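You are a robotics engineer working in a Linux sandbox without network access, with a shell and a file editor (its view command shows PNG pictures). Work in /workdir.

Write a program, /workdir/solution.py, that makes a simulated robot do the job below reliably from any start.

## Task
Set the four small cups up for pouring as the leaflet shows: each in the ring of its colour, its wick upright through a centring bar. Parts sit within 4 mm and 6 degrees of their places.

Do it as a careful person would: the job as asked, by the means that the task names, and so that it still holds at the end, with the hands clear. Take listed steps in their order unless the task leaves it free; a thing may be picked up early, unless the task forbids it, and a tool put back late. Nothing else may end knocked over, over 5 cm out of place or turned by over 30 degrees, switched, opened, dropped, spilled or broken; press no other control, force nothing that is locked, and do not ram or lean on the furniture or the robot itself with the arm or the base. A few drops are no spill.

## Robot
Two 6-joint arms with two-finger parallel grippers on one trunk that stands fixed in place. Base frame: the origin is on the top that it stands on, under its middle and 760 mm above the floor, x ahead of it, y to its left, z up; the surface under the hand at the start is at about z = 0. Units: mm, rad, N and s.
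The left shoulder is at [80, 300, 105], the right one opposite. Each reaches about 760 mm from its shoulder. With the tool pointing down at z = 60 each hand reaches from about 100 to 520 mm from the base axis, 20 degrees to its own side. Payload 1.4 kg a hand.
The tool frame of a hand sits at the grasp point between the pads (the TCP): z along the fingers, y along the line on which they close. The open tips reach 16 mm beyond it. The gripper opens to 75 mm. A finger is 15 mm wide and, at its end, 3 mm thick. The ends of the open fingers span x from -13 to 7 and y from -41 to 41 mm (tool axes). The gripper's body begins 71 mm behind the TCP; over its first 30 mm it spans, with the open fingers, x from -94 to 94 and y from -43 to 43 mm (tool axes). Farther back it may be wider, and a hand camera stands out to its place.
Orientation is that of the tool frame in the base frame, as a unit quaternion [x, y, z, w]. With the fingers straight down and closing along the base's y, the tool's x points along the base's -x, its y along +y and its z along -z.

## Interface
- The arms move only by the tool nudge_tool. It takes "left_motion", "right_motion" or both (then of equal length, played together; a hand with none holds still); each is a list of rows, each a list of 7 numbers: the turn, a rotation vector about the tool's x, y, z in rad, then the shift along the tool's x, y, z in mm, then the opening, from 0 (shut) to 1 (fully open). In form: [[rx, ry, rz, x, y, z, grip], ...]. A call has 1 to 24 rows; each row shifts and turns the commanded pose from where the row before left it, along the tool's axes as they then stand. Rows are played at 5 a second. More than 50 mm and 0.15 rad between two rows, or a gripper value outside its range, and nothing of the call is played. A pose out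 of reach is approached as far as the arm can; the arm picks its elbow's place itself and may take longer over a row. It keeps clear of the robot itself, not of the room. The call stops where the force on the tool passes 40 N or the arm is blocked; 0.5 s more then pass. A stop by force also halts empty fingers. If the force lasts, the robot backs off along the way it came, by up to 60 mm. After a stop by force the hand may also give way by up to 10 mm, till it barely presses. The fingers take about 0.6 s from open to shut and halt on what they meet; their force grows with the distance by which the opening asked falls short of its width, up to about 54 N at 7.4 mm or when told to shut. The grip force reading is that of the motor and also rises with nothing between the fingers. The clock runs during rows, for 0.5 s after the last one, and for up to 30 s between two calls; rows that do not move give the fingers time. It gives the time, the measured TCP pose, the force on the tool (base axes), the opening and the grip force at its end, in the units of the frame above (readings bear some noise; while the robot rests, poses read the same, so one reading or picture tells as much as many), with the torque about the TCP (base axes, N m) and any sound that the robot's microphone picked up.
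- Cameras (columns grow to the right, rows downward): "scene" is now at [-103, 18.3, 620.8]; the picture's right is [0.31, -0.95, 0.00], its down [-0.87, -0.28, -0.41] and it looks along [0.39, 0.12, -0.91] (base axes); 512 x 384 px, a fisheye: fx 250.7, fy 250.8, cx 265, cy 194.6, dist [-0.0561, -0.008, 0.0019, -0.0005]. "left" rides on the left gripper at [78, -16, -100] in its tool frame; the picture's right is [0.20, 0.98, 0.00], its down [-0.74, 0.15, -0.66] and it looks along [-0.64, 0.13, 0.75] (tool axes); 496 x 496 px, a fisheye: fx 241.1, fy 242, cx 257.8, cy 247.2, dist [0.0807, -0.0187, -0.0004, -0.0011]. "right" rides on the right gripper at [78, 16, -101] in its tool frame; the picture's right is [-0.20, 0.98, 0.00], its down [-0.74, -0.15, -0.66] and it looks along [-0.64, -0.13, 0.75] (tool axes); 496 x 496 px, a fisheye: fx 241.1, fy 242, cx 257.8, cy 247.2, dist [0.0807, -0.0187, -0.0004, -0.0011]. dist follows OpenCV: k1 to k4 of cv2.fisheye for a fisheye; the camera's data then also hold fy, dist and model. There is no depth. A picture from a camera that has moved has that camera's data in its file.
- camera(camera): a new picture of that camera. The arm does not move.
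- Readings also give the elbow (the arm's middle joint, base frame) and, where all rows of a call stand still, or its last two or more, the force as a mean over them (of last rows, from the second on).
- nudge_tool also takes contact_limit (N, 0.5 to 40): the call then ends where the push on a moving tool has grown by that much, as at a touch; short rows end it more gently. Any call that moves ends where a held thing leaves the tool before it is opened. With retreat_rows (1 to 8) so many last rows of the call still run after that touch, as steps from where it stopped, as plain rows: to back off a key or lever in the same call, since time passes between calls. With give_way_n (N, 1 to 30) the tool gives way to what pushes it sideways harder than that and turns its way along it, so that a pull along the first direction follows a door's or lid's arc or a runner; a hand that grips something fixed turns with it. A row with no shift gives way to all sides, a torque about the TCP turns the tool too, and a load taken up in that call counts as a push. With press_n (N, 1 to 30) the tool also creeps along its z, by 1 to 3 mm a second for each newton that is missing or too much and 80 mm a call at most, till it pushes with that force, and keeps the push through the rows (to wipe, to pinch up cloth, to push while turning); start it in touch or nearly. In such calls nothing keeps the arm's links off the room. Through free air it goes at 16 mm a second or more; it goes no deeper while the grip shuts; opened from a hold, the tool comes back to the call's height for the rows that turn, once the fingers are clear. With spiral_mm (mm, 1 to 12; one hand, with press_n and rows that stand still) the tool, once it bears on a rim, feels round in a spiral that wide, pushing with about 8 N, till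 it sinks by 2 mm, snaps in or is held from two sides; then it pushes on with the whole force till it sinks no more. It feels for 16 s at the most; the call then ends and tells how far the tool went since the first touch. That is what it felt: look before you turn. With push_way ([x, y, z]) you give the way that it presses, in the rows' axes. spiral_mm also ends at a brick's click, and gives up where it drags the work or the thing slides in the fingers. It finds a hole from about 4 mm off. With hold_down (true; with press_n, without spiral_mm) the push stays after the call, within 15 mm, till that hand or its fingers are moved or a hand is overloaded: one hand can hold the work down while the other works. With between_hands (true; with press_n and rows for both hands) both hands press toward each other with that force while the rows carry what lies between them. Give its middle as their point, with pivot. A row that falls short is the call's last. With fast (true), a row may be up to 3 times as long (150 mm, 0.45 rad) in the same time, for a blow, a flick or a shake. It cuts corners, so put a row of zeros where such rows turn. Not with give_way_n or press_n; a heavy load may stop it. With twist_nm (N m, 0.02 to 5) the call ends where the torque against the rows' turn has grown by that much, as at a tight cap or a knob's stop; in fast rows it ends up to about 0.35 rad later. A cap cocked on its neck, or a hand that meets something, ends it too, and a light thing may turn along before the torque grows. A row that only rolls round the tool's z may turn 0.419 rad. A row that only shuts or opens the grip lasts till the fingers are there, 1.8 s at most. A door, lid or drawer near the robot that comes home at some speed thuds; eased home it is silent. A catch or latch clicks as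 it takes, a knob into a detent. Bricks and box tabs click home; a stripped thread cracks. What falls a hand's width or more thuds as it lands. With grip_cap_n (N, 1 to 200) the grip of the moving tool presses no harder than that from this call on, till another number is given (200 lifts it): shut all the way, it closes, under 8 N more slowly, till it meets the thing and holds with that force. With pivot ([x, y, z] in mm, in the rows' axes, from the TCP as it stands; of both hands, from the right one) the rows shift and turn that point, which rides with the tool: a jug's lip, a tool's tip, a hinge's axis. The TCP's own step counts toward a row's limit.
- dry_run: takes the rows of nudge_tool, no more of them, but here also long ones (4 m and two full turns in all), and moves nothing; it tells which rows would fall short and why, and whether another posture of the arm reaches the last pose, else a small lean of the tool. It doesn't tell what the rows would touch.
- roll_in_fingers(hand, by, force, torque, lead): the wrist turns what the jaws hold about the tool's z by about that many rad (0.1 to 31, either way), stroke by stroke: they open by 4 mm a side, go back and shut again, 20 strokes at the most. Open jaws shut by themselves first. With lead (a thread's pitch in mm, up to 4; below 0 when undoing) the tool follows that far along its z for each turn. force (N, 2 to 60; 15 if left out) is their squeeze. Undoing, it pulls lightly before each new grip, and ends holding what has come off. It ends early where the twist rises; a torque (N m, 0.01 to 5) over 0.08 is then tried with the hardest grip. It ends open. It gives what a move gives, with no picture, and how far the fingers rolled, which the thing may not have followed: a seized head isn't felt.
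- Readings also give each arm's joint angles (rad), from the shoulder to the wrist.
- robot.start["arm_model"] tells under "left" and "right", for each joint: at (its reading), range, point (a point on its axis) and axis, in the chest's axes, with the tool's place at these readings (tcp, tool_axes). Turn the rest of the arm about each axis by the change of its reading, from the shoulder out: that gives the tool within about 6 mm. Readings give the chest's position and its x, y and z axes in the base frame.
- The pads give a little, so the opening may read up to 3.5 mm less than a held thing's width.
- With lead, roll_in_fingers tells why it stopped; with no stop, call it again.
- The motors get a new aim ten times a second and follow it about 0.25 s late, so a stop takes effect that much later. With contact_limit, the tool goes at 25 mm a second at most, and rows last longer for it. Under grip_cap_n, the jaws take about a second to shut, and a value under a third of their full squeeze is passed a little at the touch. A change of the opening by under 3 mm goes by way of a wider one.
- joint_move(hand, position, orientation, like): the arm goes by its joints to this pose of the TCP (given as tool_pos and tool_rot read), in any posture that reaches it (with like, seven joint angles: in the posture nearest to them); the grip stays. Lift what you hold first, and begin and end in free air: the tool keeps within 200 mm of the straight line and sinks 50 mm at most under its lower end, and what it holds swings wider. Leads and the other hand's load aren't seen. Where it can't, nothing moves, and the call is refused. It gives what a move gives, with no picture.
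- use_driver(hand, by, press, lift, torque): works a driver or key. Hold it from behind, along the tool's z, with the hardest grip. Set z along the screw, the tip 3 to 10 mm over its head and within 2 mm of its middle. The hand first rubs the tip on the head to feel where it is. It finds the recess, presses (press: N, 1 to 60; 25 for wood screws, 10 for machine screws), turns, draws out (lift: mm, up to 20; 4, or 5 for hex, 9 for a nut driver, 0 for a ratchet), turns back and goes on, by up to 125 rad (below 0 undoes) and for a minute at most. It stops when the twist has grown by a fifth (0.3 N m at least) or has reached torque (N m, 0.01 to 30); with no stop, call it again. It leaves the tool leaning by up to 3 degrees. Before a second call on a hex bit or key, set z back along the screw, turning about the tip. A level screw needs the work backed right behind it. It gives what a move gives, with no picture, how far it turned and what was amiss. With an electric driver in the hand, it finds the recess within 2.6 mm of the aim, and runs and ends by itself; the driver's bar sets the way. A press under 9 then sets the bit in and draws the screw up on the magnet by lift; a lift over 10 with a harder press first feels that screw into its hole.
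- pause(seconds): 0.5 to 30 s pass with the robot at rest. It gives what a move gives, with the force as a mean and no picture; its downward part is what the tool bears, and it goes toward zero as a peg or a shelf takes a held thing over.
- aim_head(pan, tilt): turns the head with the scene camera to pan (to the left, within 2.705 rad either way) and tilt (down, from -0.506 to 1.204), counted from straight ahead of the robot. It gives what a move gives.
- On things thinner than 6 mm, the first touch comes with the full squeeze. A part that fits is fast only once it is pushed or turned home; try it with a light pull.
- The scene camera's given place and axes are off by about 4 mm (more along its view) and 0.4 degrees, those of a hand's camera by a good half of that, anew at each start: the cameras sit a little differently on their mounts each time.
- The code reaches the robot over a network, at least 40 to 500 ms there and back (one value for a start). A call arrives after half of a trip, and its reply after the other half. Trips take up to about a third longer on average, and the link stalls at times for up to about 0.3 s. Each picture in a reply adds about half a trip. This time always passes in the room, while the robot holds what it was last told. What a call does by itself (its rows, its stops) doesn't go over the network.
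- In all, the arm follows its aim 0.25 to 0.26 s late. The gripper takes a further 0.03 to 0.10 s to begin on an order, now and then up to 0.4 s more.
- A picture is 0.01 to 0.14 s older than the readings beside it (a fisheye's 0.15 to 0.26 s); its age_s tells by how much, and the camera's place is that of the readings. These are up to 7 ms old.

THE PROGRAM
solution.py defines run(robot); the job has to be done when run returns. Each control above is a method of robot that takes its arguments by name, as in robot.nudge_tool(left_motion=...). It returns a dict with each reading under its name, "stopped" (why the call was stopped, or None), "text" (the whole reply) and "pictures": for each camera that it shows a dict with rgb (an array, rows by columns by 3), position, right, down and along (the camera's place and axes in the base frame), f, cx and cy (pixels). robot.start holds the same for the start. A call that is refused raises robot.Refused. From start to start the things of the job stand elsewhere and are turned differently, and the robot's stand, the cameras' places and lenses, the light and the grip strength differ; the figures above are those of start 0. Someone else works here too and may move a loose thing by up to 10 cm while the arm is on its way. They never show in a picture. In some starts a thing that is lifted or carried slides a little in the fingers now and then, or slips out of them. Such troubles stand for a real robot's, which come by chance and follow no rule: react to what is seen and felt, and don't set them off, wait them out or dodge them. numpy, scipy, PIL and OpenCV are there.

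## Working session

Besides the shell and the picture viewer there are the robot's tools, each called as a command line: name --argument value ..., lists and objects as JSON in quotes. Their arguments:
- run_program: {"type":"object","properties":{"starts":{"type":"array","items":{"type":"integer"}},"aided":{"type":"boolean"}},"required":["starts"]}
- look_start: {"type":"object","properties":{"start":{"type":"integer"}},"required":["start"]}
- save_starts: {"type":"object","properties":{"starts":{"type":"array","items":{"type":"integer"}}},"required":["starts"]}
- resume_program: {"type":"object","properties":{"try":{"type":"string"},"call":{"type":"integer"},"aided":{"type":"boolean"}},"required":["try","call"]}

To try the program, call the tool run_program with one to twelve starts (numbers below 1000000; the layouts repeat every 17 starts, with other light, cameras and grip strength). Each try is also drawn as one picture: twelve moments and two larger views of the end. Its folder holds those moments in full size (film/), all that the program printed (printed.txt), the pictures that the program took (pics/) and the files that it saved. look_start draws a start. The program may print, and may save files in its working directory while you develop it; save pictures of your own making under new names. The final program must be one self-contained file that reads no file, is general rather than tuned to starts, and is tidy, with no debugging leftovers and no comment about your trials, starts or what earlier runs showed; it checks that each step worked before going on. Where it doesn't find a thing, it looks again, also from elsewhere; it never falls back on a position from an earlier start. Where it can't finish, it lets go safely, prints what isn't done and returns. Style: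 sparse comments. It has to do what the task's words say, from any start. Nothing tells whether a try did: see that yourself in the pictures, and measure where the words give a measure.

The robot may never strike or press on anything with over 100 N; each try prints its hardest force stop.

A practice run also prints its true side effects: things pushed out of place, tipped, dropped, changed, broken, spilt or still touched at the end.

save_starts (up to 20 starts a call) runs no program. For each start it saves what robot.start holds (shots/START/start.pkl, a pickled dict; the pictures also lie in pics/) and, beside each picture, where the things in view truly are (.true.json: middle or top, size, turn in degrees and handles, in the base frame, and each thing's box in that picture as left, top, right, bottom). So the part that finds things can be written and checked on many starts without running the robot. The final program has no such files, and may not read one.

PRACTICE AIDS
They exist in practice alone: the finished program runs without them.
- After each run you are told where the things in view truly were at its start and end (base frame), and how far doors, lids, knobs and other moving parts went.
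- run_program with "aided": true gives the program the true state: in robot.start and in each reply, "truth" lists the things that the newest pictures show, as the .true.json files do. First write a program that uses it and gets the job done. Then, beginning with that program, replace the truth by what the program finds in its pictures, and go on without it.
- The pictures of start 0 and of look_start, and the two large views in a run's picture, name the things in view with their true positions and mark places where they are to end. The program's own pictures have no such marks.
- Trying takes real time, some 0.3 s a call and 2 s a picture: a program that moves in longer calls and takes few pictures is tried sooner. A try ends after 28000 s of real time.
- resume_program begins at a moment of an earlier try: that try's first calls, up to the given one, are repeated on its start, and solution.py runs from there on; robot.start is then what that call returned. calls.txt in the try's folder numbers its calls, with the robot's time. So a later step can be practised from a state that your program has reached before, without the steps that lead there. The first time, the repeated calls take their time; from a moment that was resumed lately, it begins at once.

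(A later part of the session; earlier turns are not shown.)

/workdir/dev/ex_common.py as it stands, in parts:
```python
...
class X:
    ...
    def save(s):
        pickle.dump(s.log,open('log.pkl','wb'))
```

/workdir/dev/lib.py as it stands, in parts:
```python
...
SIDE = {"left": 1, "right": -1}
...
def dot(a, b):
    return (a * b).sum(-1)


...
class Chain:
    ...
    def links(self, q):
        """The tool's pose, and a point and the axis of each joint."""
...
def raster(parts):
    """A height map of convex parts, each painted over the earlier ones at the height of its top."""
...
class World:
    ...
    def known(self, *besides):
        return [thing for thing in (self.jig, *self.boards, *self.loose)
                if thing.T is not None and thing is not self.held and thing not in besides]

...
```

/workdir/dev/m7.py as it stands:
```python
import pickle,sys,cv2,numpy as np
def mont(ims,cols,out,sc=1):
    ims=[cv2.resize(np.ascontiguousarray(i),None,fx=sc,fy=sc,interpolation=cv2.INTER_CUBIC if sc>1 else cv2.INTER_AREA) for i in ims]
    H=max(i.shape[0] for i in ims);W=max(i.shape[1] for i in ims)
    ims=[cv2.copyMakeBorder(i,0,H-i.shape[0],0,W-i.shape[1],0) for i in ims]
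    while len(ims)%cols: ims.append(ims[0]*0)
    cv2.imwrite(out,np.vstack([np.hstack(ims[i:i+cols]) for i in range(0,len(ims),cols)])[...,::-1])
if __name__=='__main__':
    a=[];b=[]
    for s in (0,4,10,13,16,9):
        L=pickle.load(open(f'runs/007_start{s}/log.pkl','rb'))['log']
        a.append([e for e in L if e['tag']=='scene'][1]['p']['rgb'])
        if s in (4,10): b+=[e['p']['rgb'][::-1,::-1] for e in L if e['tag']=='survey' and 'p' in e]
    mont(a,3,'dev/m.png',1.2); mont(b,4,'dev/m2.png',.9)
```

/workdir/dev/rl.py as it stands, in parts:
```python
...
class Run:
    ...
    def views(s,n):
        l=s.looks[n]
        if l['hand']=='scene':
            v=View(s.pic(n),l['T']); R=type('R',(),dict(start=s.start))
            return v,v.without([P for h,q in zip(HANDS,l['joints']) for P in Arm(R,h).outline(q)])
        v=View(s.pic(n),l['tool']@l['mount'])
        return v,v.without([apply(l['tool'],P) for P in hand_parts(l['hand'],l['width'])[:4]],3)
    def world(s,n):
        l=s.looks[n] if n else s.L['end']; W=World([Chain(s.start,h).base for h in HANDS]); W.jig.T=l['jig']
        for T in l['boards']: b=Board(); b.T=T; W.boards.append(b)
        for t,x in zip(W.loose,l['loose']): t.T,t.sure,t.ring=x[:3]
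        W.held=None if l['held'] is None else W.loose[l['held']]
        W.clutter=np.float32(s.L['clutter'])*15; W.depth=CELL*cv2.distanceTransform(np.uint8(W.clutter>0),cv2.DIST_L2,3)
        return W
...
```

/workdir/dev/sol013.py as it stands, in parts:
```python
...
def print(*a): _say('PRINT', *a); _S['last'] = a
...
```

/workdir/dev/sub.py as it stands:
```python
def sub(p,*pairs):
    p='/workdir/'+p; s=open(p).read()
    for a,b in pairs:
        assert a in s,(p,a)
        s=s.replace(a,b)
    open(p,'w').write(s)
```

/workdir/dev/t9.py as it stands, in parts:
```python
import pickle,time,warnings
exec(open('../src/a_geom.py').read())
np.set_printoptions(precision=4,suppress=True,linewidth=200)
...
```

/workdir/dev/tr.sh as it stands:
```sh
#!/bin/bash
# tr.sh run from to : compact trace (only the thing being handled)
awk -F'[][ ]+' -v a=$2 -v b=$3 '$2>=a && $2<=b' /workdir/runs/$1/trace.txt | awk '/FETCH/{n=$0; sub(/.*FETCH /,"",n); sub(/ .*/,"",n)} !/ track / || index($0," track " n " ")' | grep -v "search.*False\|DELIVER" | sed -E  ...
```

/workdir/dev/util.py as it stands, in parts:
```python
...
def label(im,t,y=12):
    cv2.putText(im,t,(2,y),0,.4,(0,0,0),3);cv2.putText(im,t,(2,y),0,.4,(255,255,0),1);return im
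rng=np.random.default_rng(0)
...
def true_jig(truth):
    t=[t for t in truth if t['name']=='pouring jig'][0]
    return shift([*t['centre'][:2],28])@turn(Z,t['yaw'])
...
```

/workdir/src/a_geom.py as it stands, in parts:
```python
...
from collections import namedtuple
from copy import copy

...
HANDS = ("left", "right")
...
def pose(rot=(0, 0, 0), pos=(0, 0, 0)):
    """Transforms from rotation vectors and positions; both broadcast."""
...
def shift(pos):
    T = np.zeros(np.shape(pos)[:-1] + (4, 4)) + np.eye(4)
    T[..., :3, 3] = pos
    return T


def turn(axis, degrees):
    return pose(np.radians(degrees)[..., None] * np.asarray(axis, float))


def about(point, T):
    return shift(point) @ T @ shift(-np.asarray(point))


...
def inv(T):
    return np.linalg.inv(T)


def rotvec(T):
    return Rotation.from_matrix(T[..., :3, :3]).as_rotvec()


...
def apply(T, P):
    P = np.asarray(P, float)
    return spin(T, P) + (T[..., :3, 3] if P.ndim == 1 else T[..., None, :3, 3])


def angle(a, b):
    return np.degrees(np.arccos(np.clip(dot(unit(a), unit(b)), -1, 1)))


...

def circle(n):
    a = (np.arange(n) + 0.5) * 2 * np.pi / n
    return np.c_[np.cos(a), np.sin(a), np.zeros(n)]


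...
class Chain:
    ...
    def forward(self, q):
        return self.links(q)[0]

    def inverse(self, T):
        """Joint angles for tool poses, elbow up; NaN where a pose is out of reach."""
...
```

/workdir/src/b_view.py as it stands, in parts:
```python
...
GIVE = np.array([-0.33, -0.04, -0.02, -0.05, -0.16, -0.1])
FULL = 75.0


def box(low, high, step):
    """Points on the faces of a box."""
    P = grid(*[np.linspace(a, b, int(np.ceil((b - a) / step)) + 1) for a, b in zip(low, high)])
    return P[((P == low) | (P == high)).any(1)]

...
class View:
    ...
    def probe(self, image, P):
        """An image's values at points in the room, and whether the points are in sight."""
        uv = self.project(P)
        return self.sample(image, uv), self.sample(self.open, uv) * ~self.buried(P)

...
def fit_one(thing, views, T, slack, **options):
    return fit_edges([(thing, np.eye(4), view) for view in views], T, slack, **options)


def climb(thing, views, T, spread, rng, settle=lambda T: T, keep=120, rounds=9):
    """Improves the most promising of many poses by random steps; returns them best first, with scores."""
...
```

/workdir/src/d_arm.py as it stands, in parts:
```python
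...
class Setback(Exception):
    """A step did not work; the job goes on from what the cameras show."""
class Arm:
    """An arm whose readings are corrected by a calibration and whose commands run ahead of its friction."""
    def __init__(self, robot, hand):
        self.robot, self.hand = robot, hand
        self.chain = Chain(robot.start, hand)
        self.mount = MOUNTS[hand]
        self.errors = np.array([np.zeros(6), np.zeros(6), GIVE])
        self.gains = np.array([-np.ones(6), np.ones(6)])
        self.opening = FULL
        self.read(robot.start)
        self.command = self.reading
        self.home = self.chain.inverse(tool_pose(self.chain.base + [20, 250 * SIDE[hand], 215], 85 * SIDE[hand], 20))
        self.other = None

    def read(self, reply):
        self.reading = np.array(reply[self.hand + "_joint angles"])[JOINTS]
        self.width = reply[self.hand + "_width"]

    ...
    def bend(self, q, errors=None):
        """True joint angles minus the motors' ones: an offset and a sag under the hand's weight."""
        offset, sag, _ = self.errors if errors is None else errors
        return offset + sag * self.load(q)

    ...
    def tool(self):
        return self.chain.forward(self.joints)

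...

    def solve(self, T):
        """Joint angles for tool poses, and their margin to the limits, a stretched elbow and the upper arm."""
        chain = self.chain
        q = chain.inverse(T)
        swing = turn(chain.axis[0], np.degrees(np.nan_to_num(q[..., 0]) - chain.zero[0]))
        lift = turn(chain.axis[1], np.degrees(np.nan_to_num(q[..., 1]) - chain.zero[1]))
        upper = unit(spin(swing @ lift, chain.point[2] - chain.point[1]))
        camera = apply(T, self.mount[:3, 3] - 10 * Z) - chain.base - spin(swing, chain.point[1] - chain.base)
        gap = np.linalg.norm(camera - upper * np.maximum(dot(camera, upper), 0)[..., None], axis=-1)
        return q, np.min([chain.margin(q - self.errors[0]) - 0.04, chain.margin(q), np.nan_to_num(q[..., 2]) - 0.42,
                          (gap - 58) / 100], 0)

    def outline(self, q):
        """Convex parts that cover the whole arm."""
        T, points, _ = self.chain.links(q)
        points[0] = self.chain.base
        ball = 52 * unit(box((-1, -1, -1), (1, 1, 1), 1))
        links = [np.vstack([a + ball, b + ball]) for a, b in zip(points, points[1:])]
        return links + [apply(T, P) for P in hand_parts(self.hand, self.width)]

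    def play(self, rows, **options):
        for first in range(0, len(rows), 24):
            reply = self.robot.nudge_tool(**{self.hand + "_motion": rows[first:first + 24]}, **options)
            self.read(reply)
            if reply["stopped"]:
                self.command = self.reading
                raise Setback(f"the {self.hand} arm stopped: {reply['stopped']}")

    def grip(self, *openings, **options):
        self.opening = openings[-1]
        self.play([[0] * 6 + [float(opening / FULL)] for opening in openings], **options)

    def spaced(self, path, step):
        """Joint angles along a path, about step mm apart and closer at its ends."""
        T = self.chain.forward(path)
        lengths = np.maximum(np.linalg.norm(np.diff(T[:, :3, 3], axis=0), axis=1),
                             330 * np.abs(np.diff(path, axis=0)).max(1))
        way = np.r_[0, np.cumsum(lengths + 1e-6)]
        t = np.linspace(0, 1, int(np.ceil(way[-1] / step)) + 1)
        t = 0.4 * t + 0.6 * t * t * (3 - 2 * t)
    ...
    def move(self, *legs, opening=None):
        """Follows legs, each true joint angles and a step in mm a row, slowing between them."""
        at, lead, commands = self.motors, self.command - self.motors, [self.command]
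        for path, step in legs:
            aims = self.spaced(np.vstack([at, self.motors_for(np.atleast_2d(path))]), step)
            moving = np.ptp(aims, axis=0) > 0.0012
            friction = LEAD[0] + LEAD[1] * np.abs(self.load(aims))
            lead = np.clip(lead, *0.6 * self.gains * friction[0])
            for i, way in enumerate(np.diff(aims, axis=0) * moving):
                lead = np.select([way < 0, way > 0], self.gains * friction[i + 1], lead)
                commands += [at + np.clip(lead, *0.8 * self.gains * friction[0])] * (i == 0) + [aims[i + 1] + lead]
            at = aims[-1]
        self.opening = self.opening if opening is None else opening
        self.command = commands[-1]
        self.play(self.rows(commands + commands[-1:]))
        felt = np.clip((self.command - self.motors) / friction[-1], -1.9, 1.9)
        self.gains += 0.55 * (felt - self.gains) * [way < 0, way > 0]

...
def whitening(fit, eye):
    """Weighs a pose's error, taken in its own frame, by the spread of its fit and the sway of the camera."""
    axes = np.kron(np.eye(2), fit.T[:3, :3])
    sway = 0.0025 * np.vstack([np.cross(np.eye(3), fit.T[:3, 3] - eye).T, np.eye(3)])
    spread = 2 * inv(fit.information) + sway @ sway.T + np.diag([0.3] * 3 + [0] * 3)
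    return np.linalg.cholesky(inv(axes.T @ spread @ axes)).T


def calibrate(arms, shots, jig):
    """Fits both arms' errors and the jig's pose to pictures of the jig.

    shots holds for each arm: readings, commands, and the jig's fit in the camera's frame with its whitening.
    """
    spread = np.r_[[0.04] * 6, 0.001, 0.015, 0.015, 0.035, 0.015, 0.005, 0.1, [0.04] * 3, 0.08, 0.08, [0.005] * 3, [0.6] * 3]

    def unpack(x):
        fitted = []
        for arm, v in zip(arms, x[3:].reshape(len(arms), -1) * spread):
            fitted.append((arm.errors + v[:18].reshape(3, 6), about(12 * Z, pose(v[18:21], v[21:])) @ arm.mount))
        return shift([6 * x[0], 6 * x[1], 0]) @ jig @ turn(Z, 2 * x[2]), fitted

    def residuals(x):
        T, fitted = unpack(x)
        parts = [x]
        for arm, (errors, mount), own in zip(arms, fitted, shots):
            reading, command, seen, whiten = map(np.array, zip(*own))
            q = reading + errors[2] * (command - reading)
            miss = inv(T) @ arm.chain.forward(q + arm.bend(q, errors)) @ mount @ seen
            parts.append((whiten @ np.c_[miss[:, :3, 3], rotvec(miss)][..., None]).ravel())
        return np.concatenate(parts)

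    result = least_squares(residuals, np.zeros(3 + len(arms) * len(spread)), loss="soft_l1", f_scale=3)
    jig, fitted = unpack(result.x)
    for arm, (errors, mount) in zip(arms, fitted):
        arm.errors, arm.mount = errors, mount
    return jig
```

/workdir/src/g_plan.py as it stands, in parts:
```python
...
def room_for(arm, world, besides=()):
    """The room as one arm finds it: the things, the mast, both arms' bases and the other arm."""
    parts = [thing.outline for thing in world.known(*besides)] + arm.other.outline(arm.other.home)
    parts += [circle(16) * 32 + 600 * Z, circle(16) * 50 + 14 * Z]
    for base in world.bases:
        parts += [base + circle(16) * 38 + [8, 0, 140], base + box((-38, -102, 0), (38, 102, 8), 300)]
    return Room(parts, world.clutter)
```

View /workdir/dev/m.png

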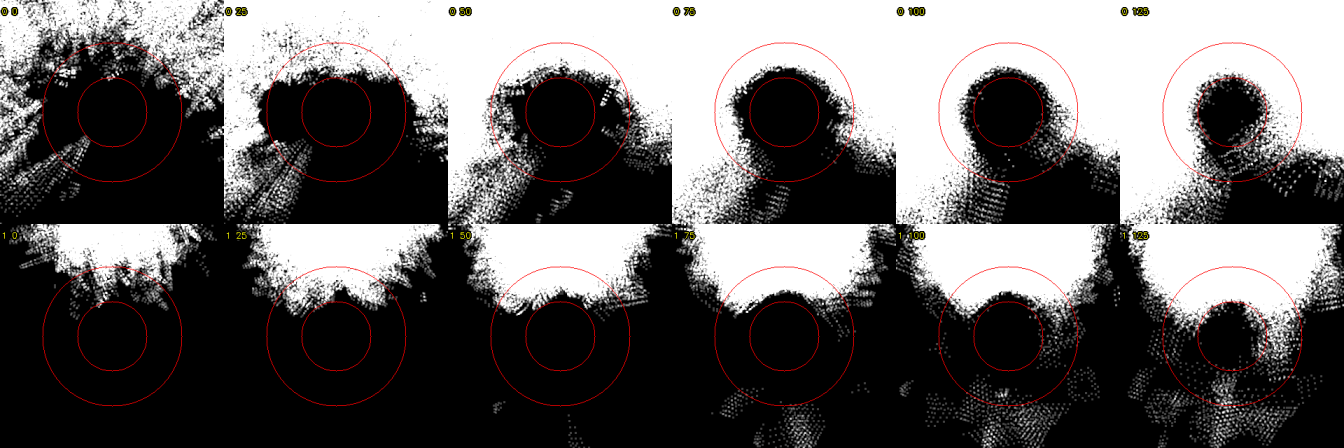

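```bash
cd /workdir/dev; cat > x10.py <<'E'
from selfdata import *
from scipy.optimize import least_squares
np.set_printoptions(precision=1,suppress=True,linewidth=200)
def prep(S,key='q'):
    T,p,o,b,bo,sg=[],[],[],[],[],[]
    for s in S:
        t,pp,_=s['K'].links(s[key]); T.append(t); p.append(pp); o.append(s['KO'].links(s['qo'])[1]); b.append(s['K'].base); bo.append(s['KO'].base); sg.append(SIDE[s['hand']])
    return tuple(map(np.array,(T,p,o,b,bo,sg)))
B=[b for b in B if 0<=b['f']<=1]
PB=prep(B); PF=prep(F[::2])
def seg2(P,a,b):
    a,b=a[:,None],b[:,None]; t=np.clip(dot(P-a,b-a)/dot(b-a,b-a),0,1); return np.linalg.norm(P-a-t[...,None]*(b-a),axis=-1)
S0=np.array([[0,37,8,8],[-10,37,-30,22],[-75,48,-60,20],[-10,42,-65,25],[-80,20,-88,20],[-44,0,-110,36],[-42,0,-172,36],[81,-18,-113,20]],float)
def margin(x,P,det=False):
    T,p,o,b,bo,sg=P; S=x[:32].reshape(8,4); y=x[32:]
    S=np.vstack([S,S[:5]*[1,-1,1,1]]); L=S[None,:,:3]*np.c_[sg*0+1,sg,sg*0+1][:,None]
    W=np.einsum('nij,nkj->nki',T[:,:3,:3],L)+T[:,None,:3,3]; R=S[:,3]
    W2=np.concatenate([W,p[:,3:5],(p[:,2:3]+2*p[:,3:4])/3],1); R2=np.r_[R,[y[8]]*3]; one=np.ones((len(T),1))
    d=[seg2(W2,one*[y[0],0,0],one*[y[1],0,600])-R2-y[2], seg2(W,b,b+y[3]*Z)-R-y[4], seg2(W,p[:,1],p[:,2])-R-y[5],
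       seg2(W,b+[0,y[9],y[10]],b+[0,-y[9],y[10]])-R-y[7],
       seg2(W2,bo,bo+y[3]*Z)-R2-y[4]-y[6], seg2(W2,o[:,1],o[:,2])-R2-y[5]-y[6],seg2(W,bo+[0,y[9],y[10]],bo+[0,-y[9],y[10]])-R-y[7]-y[6],seg2(W2,one*[0,0,0],one*[0,0,y[11]])-R2-y[12]]
    d=np.array([v.min(1) for v in d])
    return (d.min(0),d.argmin(0)) if det else d.min(0)
x0=np.r_[S0.ravel(),30,-185,22,100,55,42,5,50,50,65,15,27,52]
keep=margin(x0,PF)<22; PF=[v[keep] for v in PF]; print(keep.sum())
def res(x):
    m=margin(x,PB); return np.r_[m*np.where(m>0,1.5,1),1.5*np.minimum(margin(x,PF),0),(x-x0)*.4]
r=least_squares(res,x0,loss='soft_l1',f_scale=4,max_nfev=30); x=r.x
print(x[:32].reshape(8,4),x[32:])
m,w=margin(x,PB,True)
for k in range(8): print(k,(w==k).sum(),np.percentile(m[w==k],[0,2,10,50,90,98,100]) if (w==k).any() else '')
print(np.percentile(margin(x,PF),[0,.1,1,5]))
for i in np.argsort(-m)[:14]: print(round(m[i]),w[i],B[i]['hand'],B[i]['why'],(B[i]['q']*57.3).round(),PB[0][i,:3,3].round())
np.save('selfx.npy',x)
E
time python x10.py
```

```text
1125
[[   5.9   41.8    9.7    3.4]
 [ -13.2   32.6  -24.4   27. ]
 [ -77.8   48.6  -63.6   20.4]
 [   3.    64.   -61.2    6. ]
 [ -83.8   22.   -90.9   22.1]
 [ -44.    -0.  -110.    36. ]
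 [ -40.9    2.2 -173.7   34.9]
 [  83.   -20.  -115.7   17. ]] [  36.  -194.6   21.7   62.1   47.7   45.4    2.7   41.3   52.1   73.3   35.3   23.    53.7]
0 433 [-25.2  -7.5  -4.5  -0.2   3.5   6.2  11.4]
1 1 [3.4 3.4 3.4 3.4 3.4 3.4 3.4]
2 313 [-12.1 -10.1  -6.8  -0.    3.6   6.1   8.3]
3 106 [-12.3 -10.3  -5.2   0.4   5.6   7.2   8.7]
4 3 [-2.3 -2.2 -1.9 -0.4  1.1  1.4  1.4]
5 100 [-15.9 -13.4 -10.5   0.2  11.4  16.5  18.7]
6 44 [-16.7 -15.5 -13.   -1.5   5.3   6.4   6.4]
7 45 [-4.9 -4.5 -4.  -0.2  2.3  5.8  8.6]
[-23.8 -13.5  -8.2  -3.5]
19 5 right the other arm [ 83.  31.  63.  50. 121.  64.] [176. 217. 166.]
18 5 left the other arm [ 84.  33.  51.  70.  92. -45.] [ 144. -174.  181.]
16 5 right the other arm [ 83.  34.  59.  57. 106. -35.] [191. 184. 158.]
16 5 left the other arm [ 84.  34.  51.  69. 121.  58.] [ 165. -181.  185.]
14 5 right the other arm [ 87.  31.  57.  67.  79. -22.] [ 72. 164. 169.]
13 5 right the other arm [ 81.  20.  70.  41.  81. -62.] [153. 216. 236.]
13 5 right the other arm [ 82.  37.  47.  52. 117.   4.] [210. 225. 213.]
12 5 right the other arm [ 81.  26.  56.  44. 101.  15.] [166. 229. 265.]
12 5 left the other arm [ 82.  17.  73.  33.  77. -51.] [ 131. -226.  259.]
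11 5 right the other arm [82. 40. 50. 70. 93. 57.] [ 97. 196. 132.]
11 5 right the other arm [79. 23. 58. 57. 72. 25.] [ 83. 181. 248.]
11 0 right the robot's body [ 74.  13. 100.  69.  70.  81.] [ 50.  29. 105.]
11 5 left the other arm [ 86.  36.  58.  72. 124.  -5.] [ 186. -125.  148.]
10 5 left the other arm [ 89.  33.  52.  73. 106.  86.] [  74. -191.  179.]
real	0m54.872s
user	0m56.879s
sys	0m0.288s
```

```bash
cd /workdir/dev; cat sub.py util.py replay.py; ./tr.sh 013_start0 275 279; ./tr.sh 013_start7 389 391;  ./tr.sh 013_start9 335 337
```

```text
def sub(p,*pairs):
    p='/workdir/'+p; s=open(p).read()
    for a,b in pairs:
        assert a in s,(p,a)
        s=s.replace(a,b)
    open(p,'w').write(s)
from lib import *
import lib,pickle,glob,time,sys
from m7 import mont
np.set_printoptions(precision=2,suppress=True,linewidth=200)
def camT(p): return from_axes([p['right'],p['down'],p['along']],p['position'])
def toolT(r,h): return pose(Rotation.from_quat(r[h+'_tool_rot']).as_rotvec(),r[h+'_tool_pos'])
def handview(p,r,h,T=None,width=None):
    v=View(p,camT(p)); t=toolT(r,h)
    v=v.without([apply(t,P) for P in hand_parts(h,r[h+'_width'] if width is None else width)[:4]],4)
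    if T is not None: v.T=T
    return v
def draw(view,things,sc=2,im=None,found=False):
    if im is None: im=cv2.resize(np.uint8(np.clip(view.rgb*(0.6+0.4*view.open[...,None]),0,255)),None,fx=sc,fy=sc,interpolation=cv2.INTER_CUBIC)
    for th,T in things:
        for P,al,out,cue,w in th.edges(apply(inv(T),view.eye)):
            if not len(P): continue
            for u in view.project(apply(T,P)):
                cv2.circle(im,tuple(np.int32(np.round(((u+.5)*sc-.5)*8))),5,(255,0,0),-1,cv2.LINE_AA,3)
    return im
def crop(view,th,T,size=300,pad=1.25):
    uv=view.project(apply(T,th.hull)); c=(uv.min(0)+uv.max(0))/2; r=np.ptp(uv,axis=0).max()/2*pad+4
    s=size/2/r; M=np.array([[s,0,size/2-s*c[0]],[0,s,size/2-s*c[1]]])
    im=cv2.warpAffine(np.uint8(np.clip(view.rgb*(0.7+0.3*view.open[...,None]),0,255)),M,(size,size),flags=cv2.INTER_CUBIC)
    for P,al,out,cue,w in th.edges(apply(inv(T),view.eye)):
        if not len(P): continue
        for u in view.project(apply(T,P)):
            cv2.circle(im,tuple(np.int32(np.round(((u-c)*s+size/2)*8))),6,(255,0,0),-1,cv2.LINE_AA,3)
    return np.ascontiguousarray(im[::-1,::-1] if view.rgb.shape[0]==496 else im)
def label(im,t,y=12):
    cv2.putText(im,t,(2,y),0,.4,(0,0,0),3);cv2.putText(im,t,(2,y),0,.4,(255,255,0),1);return im
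rng=np.random.default_rng(0)
def jig_in(view,T0):
    J=Jig(); x=rng.normal(size=(3000,6))*[20,20,10,2,2,4]
    T,s=climb(J,[view],about(T0[:3,3],pose(np.radians(x[:,3:]),x[:,:3]))@T0,np.array([5,5,5,2,2,2]),rng,keep=20)
    return fit_one(J,[view],T[0],np.array([30,30,30,10,10,10])),s[0]
def true_jig(truth):
    t=[t for t in truth if t['name']=='pouring jig'][0]
    return shift([*t['centre'][:2],28])@turn(Z,t['yaw'])
def arms_outline(start,qs):
    out=[]
    class R: pass
    r=R(); r.start=start
    for h in HANDS:
        a=Arm(r,h); a.reading=a.command=qs[h]; out+=a.outline()
    return out
NAMES={'small casting cup':Cup,'short waxed wick':Wick,'wick centring bar':Bar}
def nearest(truth,th,T):
    c=apply(T,th.middle); L=[t for t in truth if NAMES.get(t['name']) is type(th)]
    if not L: return 999,None
    d=[np.linalg.norm(np.array(t['centre'])-c) for t in L]; i=int(np.argmin(d)); return d[i],L[i]
from rl import *
class Done(BaseException): pass
class Replay:
    class Refused(Exception): pass
    def __init__(s,name,stop=10**9): s.r=Run(name); s.start=s.r.start; s.n=0; s.stop=stop; s.off=False
    def __getattr__(s,name):
        def call(**k):
            if s.n>=min(s.stop,len(s.r.calls)): raise Done
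            nm,kk,rep=s.r.calls[s.n]; s.n+=1
            if nm!=name: print('diverged',s.n); raise Done
            for h in HANDS:
                if h+'_motion' in k and not s.off and (np.shape(k[h+'_motion'])!=np.shape(kk.get(h+'_motion')) or np.abs(np.subtract(k[h+'_motion'],kk[h+'_motion'])).max()>.5): print('rows differ at',s.n); s.off=True
            if name=='camera': rep=dict(rep,pictures={k['camera']:s.r.pic(s.n)})
            return rep
        return call
[275 558] jig True sup 0.64 seen 0.66 at [265.1 95.6 28.9] tilt 0 yaw -91 | err [9.1 2.6 0.9] tt 0
[275 558] judge wick3 True blue 2 in jig [-0.4 0.4 0.5] sup 0.62 seen 0.93
[275 558] => ring blue in jig [46.2 47.5 -13.5]
[275 558] FETCH bar1 -> green right c2.3 [439. -122.1 25.5] lean 20 j6 79 j7 -33 m0.70 at [434.2 -130. 12. ] tilt 0 yaw 59 | err [14.2 5. -3. ] tt 0
[277 578] track bar1 True sup 0.76 seen 1.00 at [432.7 -131.4 9.8] tilt 0 yaw 58 | err [12.7 3.6 -5.2] tt 0
[279 581] track bar1 False sup 0.38 seen 1.00 at [432.7 -131.4 9.8] tilt 0 yaw 58 | err [12.7 3.6 -5.2] tt 0
[279 581] search bar1 True at [420. -135. 15.] tilt 0 yaw 58 | err [0. 0. 0.] tt 0
[279 581] PRINT the hand finds no way in
[279 581] RECOVER <run_path>.Setback: the hand finds no way in
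[389 808] jig True sup 0.64 seen 0.68 at [269.6 -172.1 28.7] tilt 1 yaw -87 | err [1.6 -3.1 0.7] tt 0
[389 808] judge wick3 True blue 2 in jig [1.6 -2.3 -0.3] sup 0.47 seen 0.93
[389 808] => ring blue in jig [48.6 44.1 -14.3]
[389 808] FETCH bar2 -> orange right c3.4 [410. -427.8 25.4] lean 9 j6 97 j7 19 m0.22 at [400.1 -422.5 11.9] tilt 8 yaw 142 | err [5.1 -7.5 -3.1] tt 0
[391 813] track bar2 True sup 0.80 seen 1.00 at [395.8 -423.3 10.4] tilt 10 yaw 143 | err [0.8 -8.3 -4.6] tt 0
[391 813] PRINT the hand finds no way in
[391 813] RECOVER <run_path>.Setback: the hand finds no way in
[335 810] jig True sup 0.67 seen 0.46 at [272. -179.6 26.8] tilt 1 yaw -97 | err [12. -5.6 -1.2] tt 0
[335 810] judge wick3 True blue 2 in jig [0.8 -2.2 -0.3] sup 0.49 seen 0.93
[335 810] => ring blue in jig [47.6 44.4 -14.3]
[335 810] FETCH bar1 -> green right c4.3 [392.5 -468.2 25.3] lean 6 j6 96 j7 -22 m0.36 at [395.7 -469.4 12. ] tilt 5 yaw -179 | err [8.7 -8.4 -3. ] tt 0
[337 827] track bar1 True sup 0.83 seen 1.00 at [397. -470.2 10.9] tilt 5 yaw -179 | err [10. -9.2 -4.1] tt 0
[337 827] PRINT the hand finds no way in
[337 827] RECOVER <run_path>.Setback: the hand finds no way in
```

```bash
cd /workdir/dev; for x in "0 275 279" "7 389 391" "9 335 337" "10 247 280"; do set -- $x; awk -F'[][ ]+' -v a=$2 -v b=$3 '$2>=a && $2<=b' ../runs/013_start$1/trace.txt | grep "board\|PRINT" | sed -E 's/ +/ /g' | cut -c1-130 | uniq | head -5; done; cat > x11.py <<'E'
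from rl import *
ims=[]
for n in (0,7,9,10,13,15):
    r=Run(f'013_start{n}'); W=r.world(0)
    im=cv2.cvtColor(np.uint8(np.clip(W.clutter*.8+raster(sorted([t.outline for t in W.known()],key=lambda P:P[:,2].max()))*0,0,255)),8)
    im[...,0]=np.clip(raster(sorted([t.outline for t in W.known()],key=lambda P:P[:,2].max()))*8,0,255)
    ims.append(label(np.ascontiguousarray(im[::-1,::-1][60:440,140:810]),str(n),20))
    if n==10:
        for b in W.bars: print(b.centre,b.T[2,:3],b.sure,b.ring)
mont(ims,2,'m.png',.9)
E
rm -f m.png; python x11.py
```

```text
[277 578] track board0 True sup 0.82 seen 0.45 at [ 321.4 -137.9 5.3] tilt 1 yaw 91
[279 581] track board0 True sup 0.79 seen 0.39 at [ 320.6 -136.9 5.2] tilt 1 yaw 91
[279 581] PRINT the hand finds no way in
[391 813] track board0 True sup 0.51 seen 0.70 at [ 310.3 -446.2 8.6] tilt 1 yaw 90
[391 813] PRINT the hand finds no way in
[337 827] track board1 True sup 0.78 seen 0.52 at [ 317.5 -447.9 9.9] tilt 1 yaw 90
[337 827] PRINT the hand finds no way in
[254 588] track board0 True sup 0.61 seen 0.46 at [ 313.7 -135.9 4.5] tilt 1 yaw 90
[256 591] track board0 True sup 0.62 seen 0.48 at [ 311.6 -135.6 4.5] tilt 1 yaw 90
[279 631] PRINT no way to take the bar
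[280 664] PRINT no way to take the bar
[187.49 185.8   76.88] [-0.    0.01  1.  ] True green
[ 306.55 -128.12    5.63] [0. 0. 1.] True None
[ 388.86 -261.76    0.78] [0.09 0.11 0.99] True None
[458.48 -53.2   -0.91] [ 0.02 -1.    0.02] True None
```

View /workdir/dev/m.png

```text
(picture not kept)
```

```bash
cd /workdir
python - <<'E'
import sys; sys.path.insert(0,'dev')
from sub import sub
sub('src/a_geom.py',
('''def circle(n):''','''def gap(P, start, end):
    """Distances of points from a line segment."""
    run = np.subtract(end, start)
    return np.linalg.norm(P - start - np.clip(dot(P - start, run) / dot(run, run), 0, 1)[..., None] * run, axis=-1)


def circle(n):'''))
sub('src/b_view.py',
('''FULL = 75.0
''','''FULL = 75.0

# What the robot keeps apart: balls on the left hand (tool frame, with radii), and rods for the mast and its foot.
BALLS = np.array([[5, 42, 10, 4], [-13, 33, -24, 27], [-78, 49, -64, 20], [3, 64, -61, 6], [-84, 22, -91, 22]])
BALLS = np.vstack([BALLS, BALLS * [1, -1, 1, 1], [[-44, 0, -110, 36], [-42, 0, -174, 36], [83, -20, -116, 17]]])
MAST = [((36, 0, 0), (-195, 0, 600), 22), ((0, 0, 0), (0, 0, 23), 54)]
'''))
s=open('src/d_arm.py').read()
a=s.index('    def solve(self, T):'); b=s.index('    def outline(self, q):')
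s=s[:a]+'''    def clearance(self, q):
        """How far the hand and wrist stay from the rest of the robot, with the other arm at home."""
        T, points, _ = self.chain.links(q)
        hand = apply(T, BALLS[:, :3] * [1, SIDE[self.hand], 1])
        balls, radii = np.concatenate([hand, points[..., 3:5, :]], -2), np.r_[BALLS[:, 3], 52, 52]
        rods = MAST + [(*self.other.chain.links(self.other.home - self.other.errors[0])[1][1:3], 56)]
        rods += [(arm.chain.base + [0, 73, 35], arm.chain.base + [0, -73, 35], 41) for arm in (self, self.other)]
        own = gap(hand, points[..., 1:2, :], points[..., 2:3, :]) - BALLS[:, 3] - 45
        return np.min([own.min(-1)] + [(gap(balls, a, b) - radii - radius).min(-1) for a, b, radius in rods], 0)

    def solve(self, T):
        """Joint angles for tool poses, and their margin to the limits, a stretched elbow and the robot itself."""
        q = self.chain.inverse(T)
        motors = q - self.errors[0]
        margin = np.array(np.min([self.chain.margin(motors) - 0.04, self.chain.margin(q), np.nan_to_num(q[..., 2]) - 0.42], 0))
        some = margin > -0.1
        if some.any():
            margin[some] = np.minimum(margin[some], (self.clearance(motors[some]) - self.caution) / 100)
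        return q, margin

'''+s[b:]
open('src/d_arm.py','w').write(s)
sub('src/d_arm.py',
('''        self.other = None
''','''        self.other, self.adrift, self.caution, self.shots = None, False, 10, []
'''),
('''                raise Setback(f"the {self.hand} arm stopped: {reply['stopped']}")
''','''                raise Setback(f"the {self.hand} arm stopped: {reply['stopped']}")
            if "out of reach" in reply["text"]:
                self.command, self.adrift, self.caution = self.reading, True, min(self.caution + 3, 19)
                raise Setback(f"the {self.hand} arm fell short")

    def anchor(self):
        """After a row that fell short the commanded pose is unknown; a move to where the hand is settles it."""
        self.command, T = self.reading, self.chain.forward(self.reading)
        with suppress(self.robot.Refused):
            self.read(self.robot.joint_move(hand=self.hand, position=T[:3, 3].tolist(), like=np.insert(self.reading, 2, 0).tolist(),
                                            orientation=Rotation.from_matrix(T[:3, :3]).as_quat().tolist()))
            self.adrift = False
'''),
('''        at, lead, commands = self.motors''','''        if self.adrift:
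            self.anchor()
        at, lead, commands = self.motors'''))
sub('src/a_geom.py',('from copy import copy','from contextlib import suppress\nfrom copy import copy'))
sub('src/g_plan.py',('parts += [circle(16) * 32 + 600 * Z, circle(16) * 50 + 14 * Z]','parts += [circle(16) * 28 + 110 * Z, circle(16) * 50 + 14 * Z]'))
s=open('src/d_arm.py').read()
a=s.index('def calibrate(arms')
s=s[:a]+'''def calibrate(arms, slabs):
    """Fits both arms' errors, and the places of the jig and the boards, to the arms' shots of them.

    A shot holds the reading, the command, the slab's number, its pose in the camera's frame and that pose's whitening.
    """
    spread = np.r_[[0.04] * 6, 0.001, 0.015, 0.015, 0.035, 0.015, 0.005, 0.1, [0.04] * 3, 0.08, 0.08, [0.005] * 3, [0.6] * 3]

    def unpack(x):
        places, faults = x[:3 * len(slabs)].reshape(-1, 3), x[3 * len(slabs):].reshape(len(arms), -1) * spread
        poses = shift(places * [8, 8, 0]) @ np.array([slab.T for slab in slabs]) @ turn(Z, 2 * places[:, 2])
        return poses, [(arm.errors + v[:18].reshape(3, 6), about(12 * Z, pose(v[18:21], v[21:])) @ arm.mount)
                       for arm, v in zip(arms, faults)]

    def residuals(x):
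        poses, fitted = unpack(x)
        parts = [x]
        for arm, (errors, mount) in zip(arms, fitted):
            reading, command, which, seen, whiten = map(np.array, zip(*arm.shots))
            q = reading + errors[2] * (command - reading)
            miss = inv(poses[which]) @ arm.chain.forward(q + arm.bend(q, errors)) @ mount @ seen
            parts.append((whiten @ np.c_[miss[:, :3, 3], rotvec(miss)][..., None]).ravel())
        return np.concatenate(parts)

    poses, fitted = unpack(least_squares(residuals, np.zeros(3 * len(slabs) + len(arms) * len(spread)), loss="soft_l1", f_scale=3).x)
    for arm, (errors, mount) in zip(arms, fitted):
        arm.errors, arm.mount = errors, mount
    return poses
'''
open('src/d_arm.py','w').write(s)
E
./build.sh; cd dev; cat > calib2.py <<'E'
"""offline: calibration with and without board shots; errors of later board/jig sightings"""
from rl import *
np.set_printoptions(precision=1,suppress=True,linewidth=200)
def sight(slab,view):
    x=rng.normal(size=(3000,6))*[22,22,10,2,2,4]
    T=about(slab.centre,pose(np.radians(x[:,3:]),x[:,:3]))@slab.T
    T=climb(slab,[view],T,np.array([5,5,5,2,2,2]),rng,keep=20)[0][0]
    return fit_one(slab,[view],T,np.array([30,30,30,10,10,10]))
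for n in sys.argv[1:]:
    r=Run('013_start'+n); R=type('R',(),dict(start=r.start)); ns=[k for k in sorted(r.looks) if r.looks[k]['hand']!='scene']
    W=r.world(ns[0]); slabs=[W.jig,*W.boards]; cal=[k for k in ns if not r.looks[k]['errors'][0].any()]; rest=[k for k in ns if k not in cal]
    mounts={r.looks[k]['hand']:r.looks[k]['mount'] for k in rest}; shots={h:[] for h in HANDS}; test=[]; tj=true_jig(r.start['truth'])
    for k in cal+rest[:45]:
        l=r.looks[k]; v=r.views(k)[1]
        if l['held'] is not None: continue
        for i,s in enumerate(slabs):
            if (i==0)!=(k in cal) or np.linalg.norm(s.centre-v.eye)>400 or v.probe('pale',s.outline)[1].mean()<.5: continue
            f=sight(s,v)
            if f.support>.45 and f.seen>.45: shots[l['hand']].append((l['reading'],l['command'],i,inv(v.T)@f.T,whitening(f,v.eye)))
    for use in (0,3):
        arms=[Arm(R,h) for h in HANDS]
        for a in arms:
            a.mount=mounts.get(a.hand,a.mount); a.shots=[s for s in shots[a.hand] if s[2]==0]+[s for s in shots[a.hand] if s[2]][:use]
        P=calibrate(arms,slabs); o=[]
        for a in arms:
            E=[]
            for rd,cm,i,seen,_ in [s for s in shots[a.hand] if s[2]][3:]:
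                a.reading,a.command=rd,cm; T=a.tool@a.mount@seen; E.append([T[2,3]-9,angle(T[:3,2],Z)])
            o.append(f'{a.hand} n{len(E)} z,tilt {np.median(E,0) if E else ""}')
        print(n,use,'jig err',(P[0]-tj)[:2,3],*o,flush=True)
E
(python calib2.py 0 7 9 > c1.txt 2>&1 &) ; timeout 560 python calib2.py 10 15 13; cat c1.txt
```

```text
10 0 jig err [3.8 2. ] left n9 z,tilt [-0.6  0.7] right n6 z,tilt [-3.   0.9]
10 3 jig err [3.3 1.4] left n9 z,tilt [-1.1  0.5] right n6 z,tilt [-2.2  0.6]
15 0 jig err [ 6.3 -5.3] left n2 z,tilt [-4.2  0.4] right n4 z,tilt [4.7 0.9]
15 3 jig err [ 5.1 -3.6] left n2 z,tilt [-2.   0.6] right n4 z,tilt [4.8 0.9]
13 0 jig err [1.2 5.3] left n5 z,tilt [-0.8  1. ] right n0 z,tilt 
13 3 jig err [0.5 4.6] left n5 z,tilt [-0.1  0.8] right n0 z,tilt 
0 0 jig err [9.9 3.2] left n8 z,tilt [-2.6  1.1] right n4 z,tilt [-2.7  0.7]
0 3 jig err [9.9 2.8] left n8 z,tilt [-2.7  1. ] right n4 z,tilt [-1.6  0.5]
7 0 jig err [ 1.7 -2.7] left n1 z,tilt [0.4 0.4] right n12 z,tilt [1.6 0.8]
7 3 jig err [ 0.6 -2.6] left n1 z,tilt [0.8 0.3] right n12 z,tilt [1.5 0.8]
```

```bash
cd /workdir/dev; ./tr.sh 013_start11 67 100 200; echo; ./tr.sh 013_start4 72 86 200
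```

```text
[67 188] jig True sup 0.72 seen 0.47 at [244.1 126.3 27.9] tilt 1 yaw -77 | err [-2.9 7.3 -0.1] tt 0
[67 188] judge pink cup True pink 1 in jig [0.6 0.7 -0.2] sup 0.60 seen 1.00
[67 188] => ring pink in jig [47.7 -46.2 -18.2]
[67 188] FETCH blue cup -> blue left c0.1 [172.4 425.1 55.2] lean 7 j6 90 j7 -0 m0.31 at [174.4 427.4 38.9] tilt 1 yaw -27 | err [-18.6 6.4 -1.1] tt 0
[70 197] track blue cup True sup 0.77 seen 1.00 at [173. 430.4 39. ] tilt 0 yaw -27 | err [-20. 9.4 -1. ] tt 0
[72 200] track blue cup True sup 0.76 seen 1.00 at [172.8 428.8 38.9] tilt 0 yaw -27 | err [-20.2 7.8 -1.1] tt 0
[72 200] approached left c0.1 [170.9 426.6 55.3] lean 8 j6 90 j7 -0 m0.31
[73 203] aimed [0.1 0.3 0.7]
[75 207] aimed [-0.9 -0.1 -0.5]
[76 211] grip 44 w 45.1 f 6.1
[78 214] feel sup 0.75 0.34 0.75 0.42 w 45.1 seat [-8.3 -0.7 45.8] z [12.9 -0.2 -99.2] at [171.5 425.4 77.8] tilt 2 yaw -28 | err [-19.5 6.4 -1.2] tt 1
[80 220] feel sup 0.54 0.30 0.31 0.33 w 45.1 seat [-8.2 -0.6 45.4] z [13.1 -0.1 -99.1] at [297.5 87.5 119.4] tilt 5 yaw -122 | err [-1.5 11.5 -1.6] tt 5
[80 220] jig True sup 0.68 seen 0.72 at [244.1 126.4 26.5] tilt 1 yaw -78 | err [-2.9 7.4 -1.5] tt 0
[82 223] PRINT the blue cup has left the fingers
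[82 223] RECOVER <run_path>.Setback: the blue cup has left the fingers
[83 225] grip 75 w 74.9 f 0.1
[84 227] EXPLORE ['blue cup']
[86 231] search blue cup True at [304.5 88.9 39.7] tilt 0 yaw 8 | err [3.5 9.9 -1.3] tt 0
[88 237] jig True sup 0.65 seen 0.63 at [246.4 126. 26. ] tilt 1 yaw -77 | err [-0.6 7. -2. ] tt 0
[88 237] track blue cup True sup 0.67 seen 1.00 at [303. 89.5 39. ] tilt 0 yaw -77 | err [2. 10.5 -2. ] tt 0
[88 237] judge blue cup True blue 1 in jig [1.1 -0. 0.8] sup 0.67 seen 1.00
[88 237] FETCH green cup -> green left c5.8 [485.8 383.1 17.6] lean 6 j6 88 j7 -15 m0.44 at [473. 384.3 16.2] tilt 84 yaw -6 | err [-16. 21.3 -8.8] tt 83
[90 251] track green cup True sup 0.74 seen 1.00 at [475.3 387.2 19.8] tilt 83 yaw -6 | err [-13.7 24.2 -5.2] tt 83
[92 254] track green cup True sup 0.73 seen 1.00 at [474.1 385.9 18.9] tilt 84 yaw -6 | err [-14.9 22.9 -6.1] tt 83
[92 254] approached left c5.8 [487. 385.2 20.2] lean 6 j6 89 j7 -14 m0.42
[93 256] aimed [-1.2 -0.8 -0.4]
[97 264] aimed [-1.8 -0.9 -1.2]
[98 268] grip 43 w 45.6 f 11.6
[99 269] !! STOPPED stopped in row 2 (left hand): the held thing left the tool; the commanded pose is now the measured one
[99 269] !! TEXT heard: crack
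[99 269] PRINT the left arm stopped: stopped in row 2 (left hand): the held thing left the tool; the commanded pose is now the measured one
[99 269] RECOVER <run_path>.Setback: the left arm stopped: stopped in row 2 (left hand): the held thing left the tool; the commanded pose is now the measured one
[100 270] grip 75 w 74.8 f 0.1

[72 203] => ring None in jig [-244.9 137.9 2.4]
[72 203] FETCH pink cup -> pink right c2.2 [329.5 15.9 33.9] lean 39 j6 93 j7 4 m0.94 at [342.4 28.9 34. ] tilt 84 yaw -135 | err [-3.6 11.9 -0. ] tt 84
[77 219] track pink cup True sup 0.51 seen 1.00 at [350.6 32.3 33. ] tilt 83 yaw -134 | err [4.6 15.3 -1. ] tt 84
[79 223] track pink cup True sup 0.53 seen 1.00 at [350.5 31.4 33.9] tilt 82 yaw -135 | err [4.5 14.4 -0.1] tt 84
[79 223] approached right c2.2 [337.4 18.8 34.4] lean 37 j6 94 j7 5 m1.02
[81 227] aimed [-0. -0.9 -1.1]
[85 234] aimed [0.6 1.4 0.1]
[86 239] !! STOPPED stopped in row 7 (right hand): the held thing left the tool; the commanded pose is now the measured one
[86 239] PRINT the right arm stopped: stopped in row 7 (right hand): the held thing left the tool; the commanded pose is now the measured one
[86 239] RECOVER <run_path>.Setback: the right arm stopped: stopped in row 7 (right hand): the held thing left the tool; the commanded pose is now the measured one
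```

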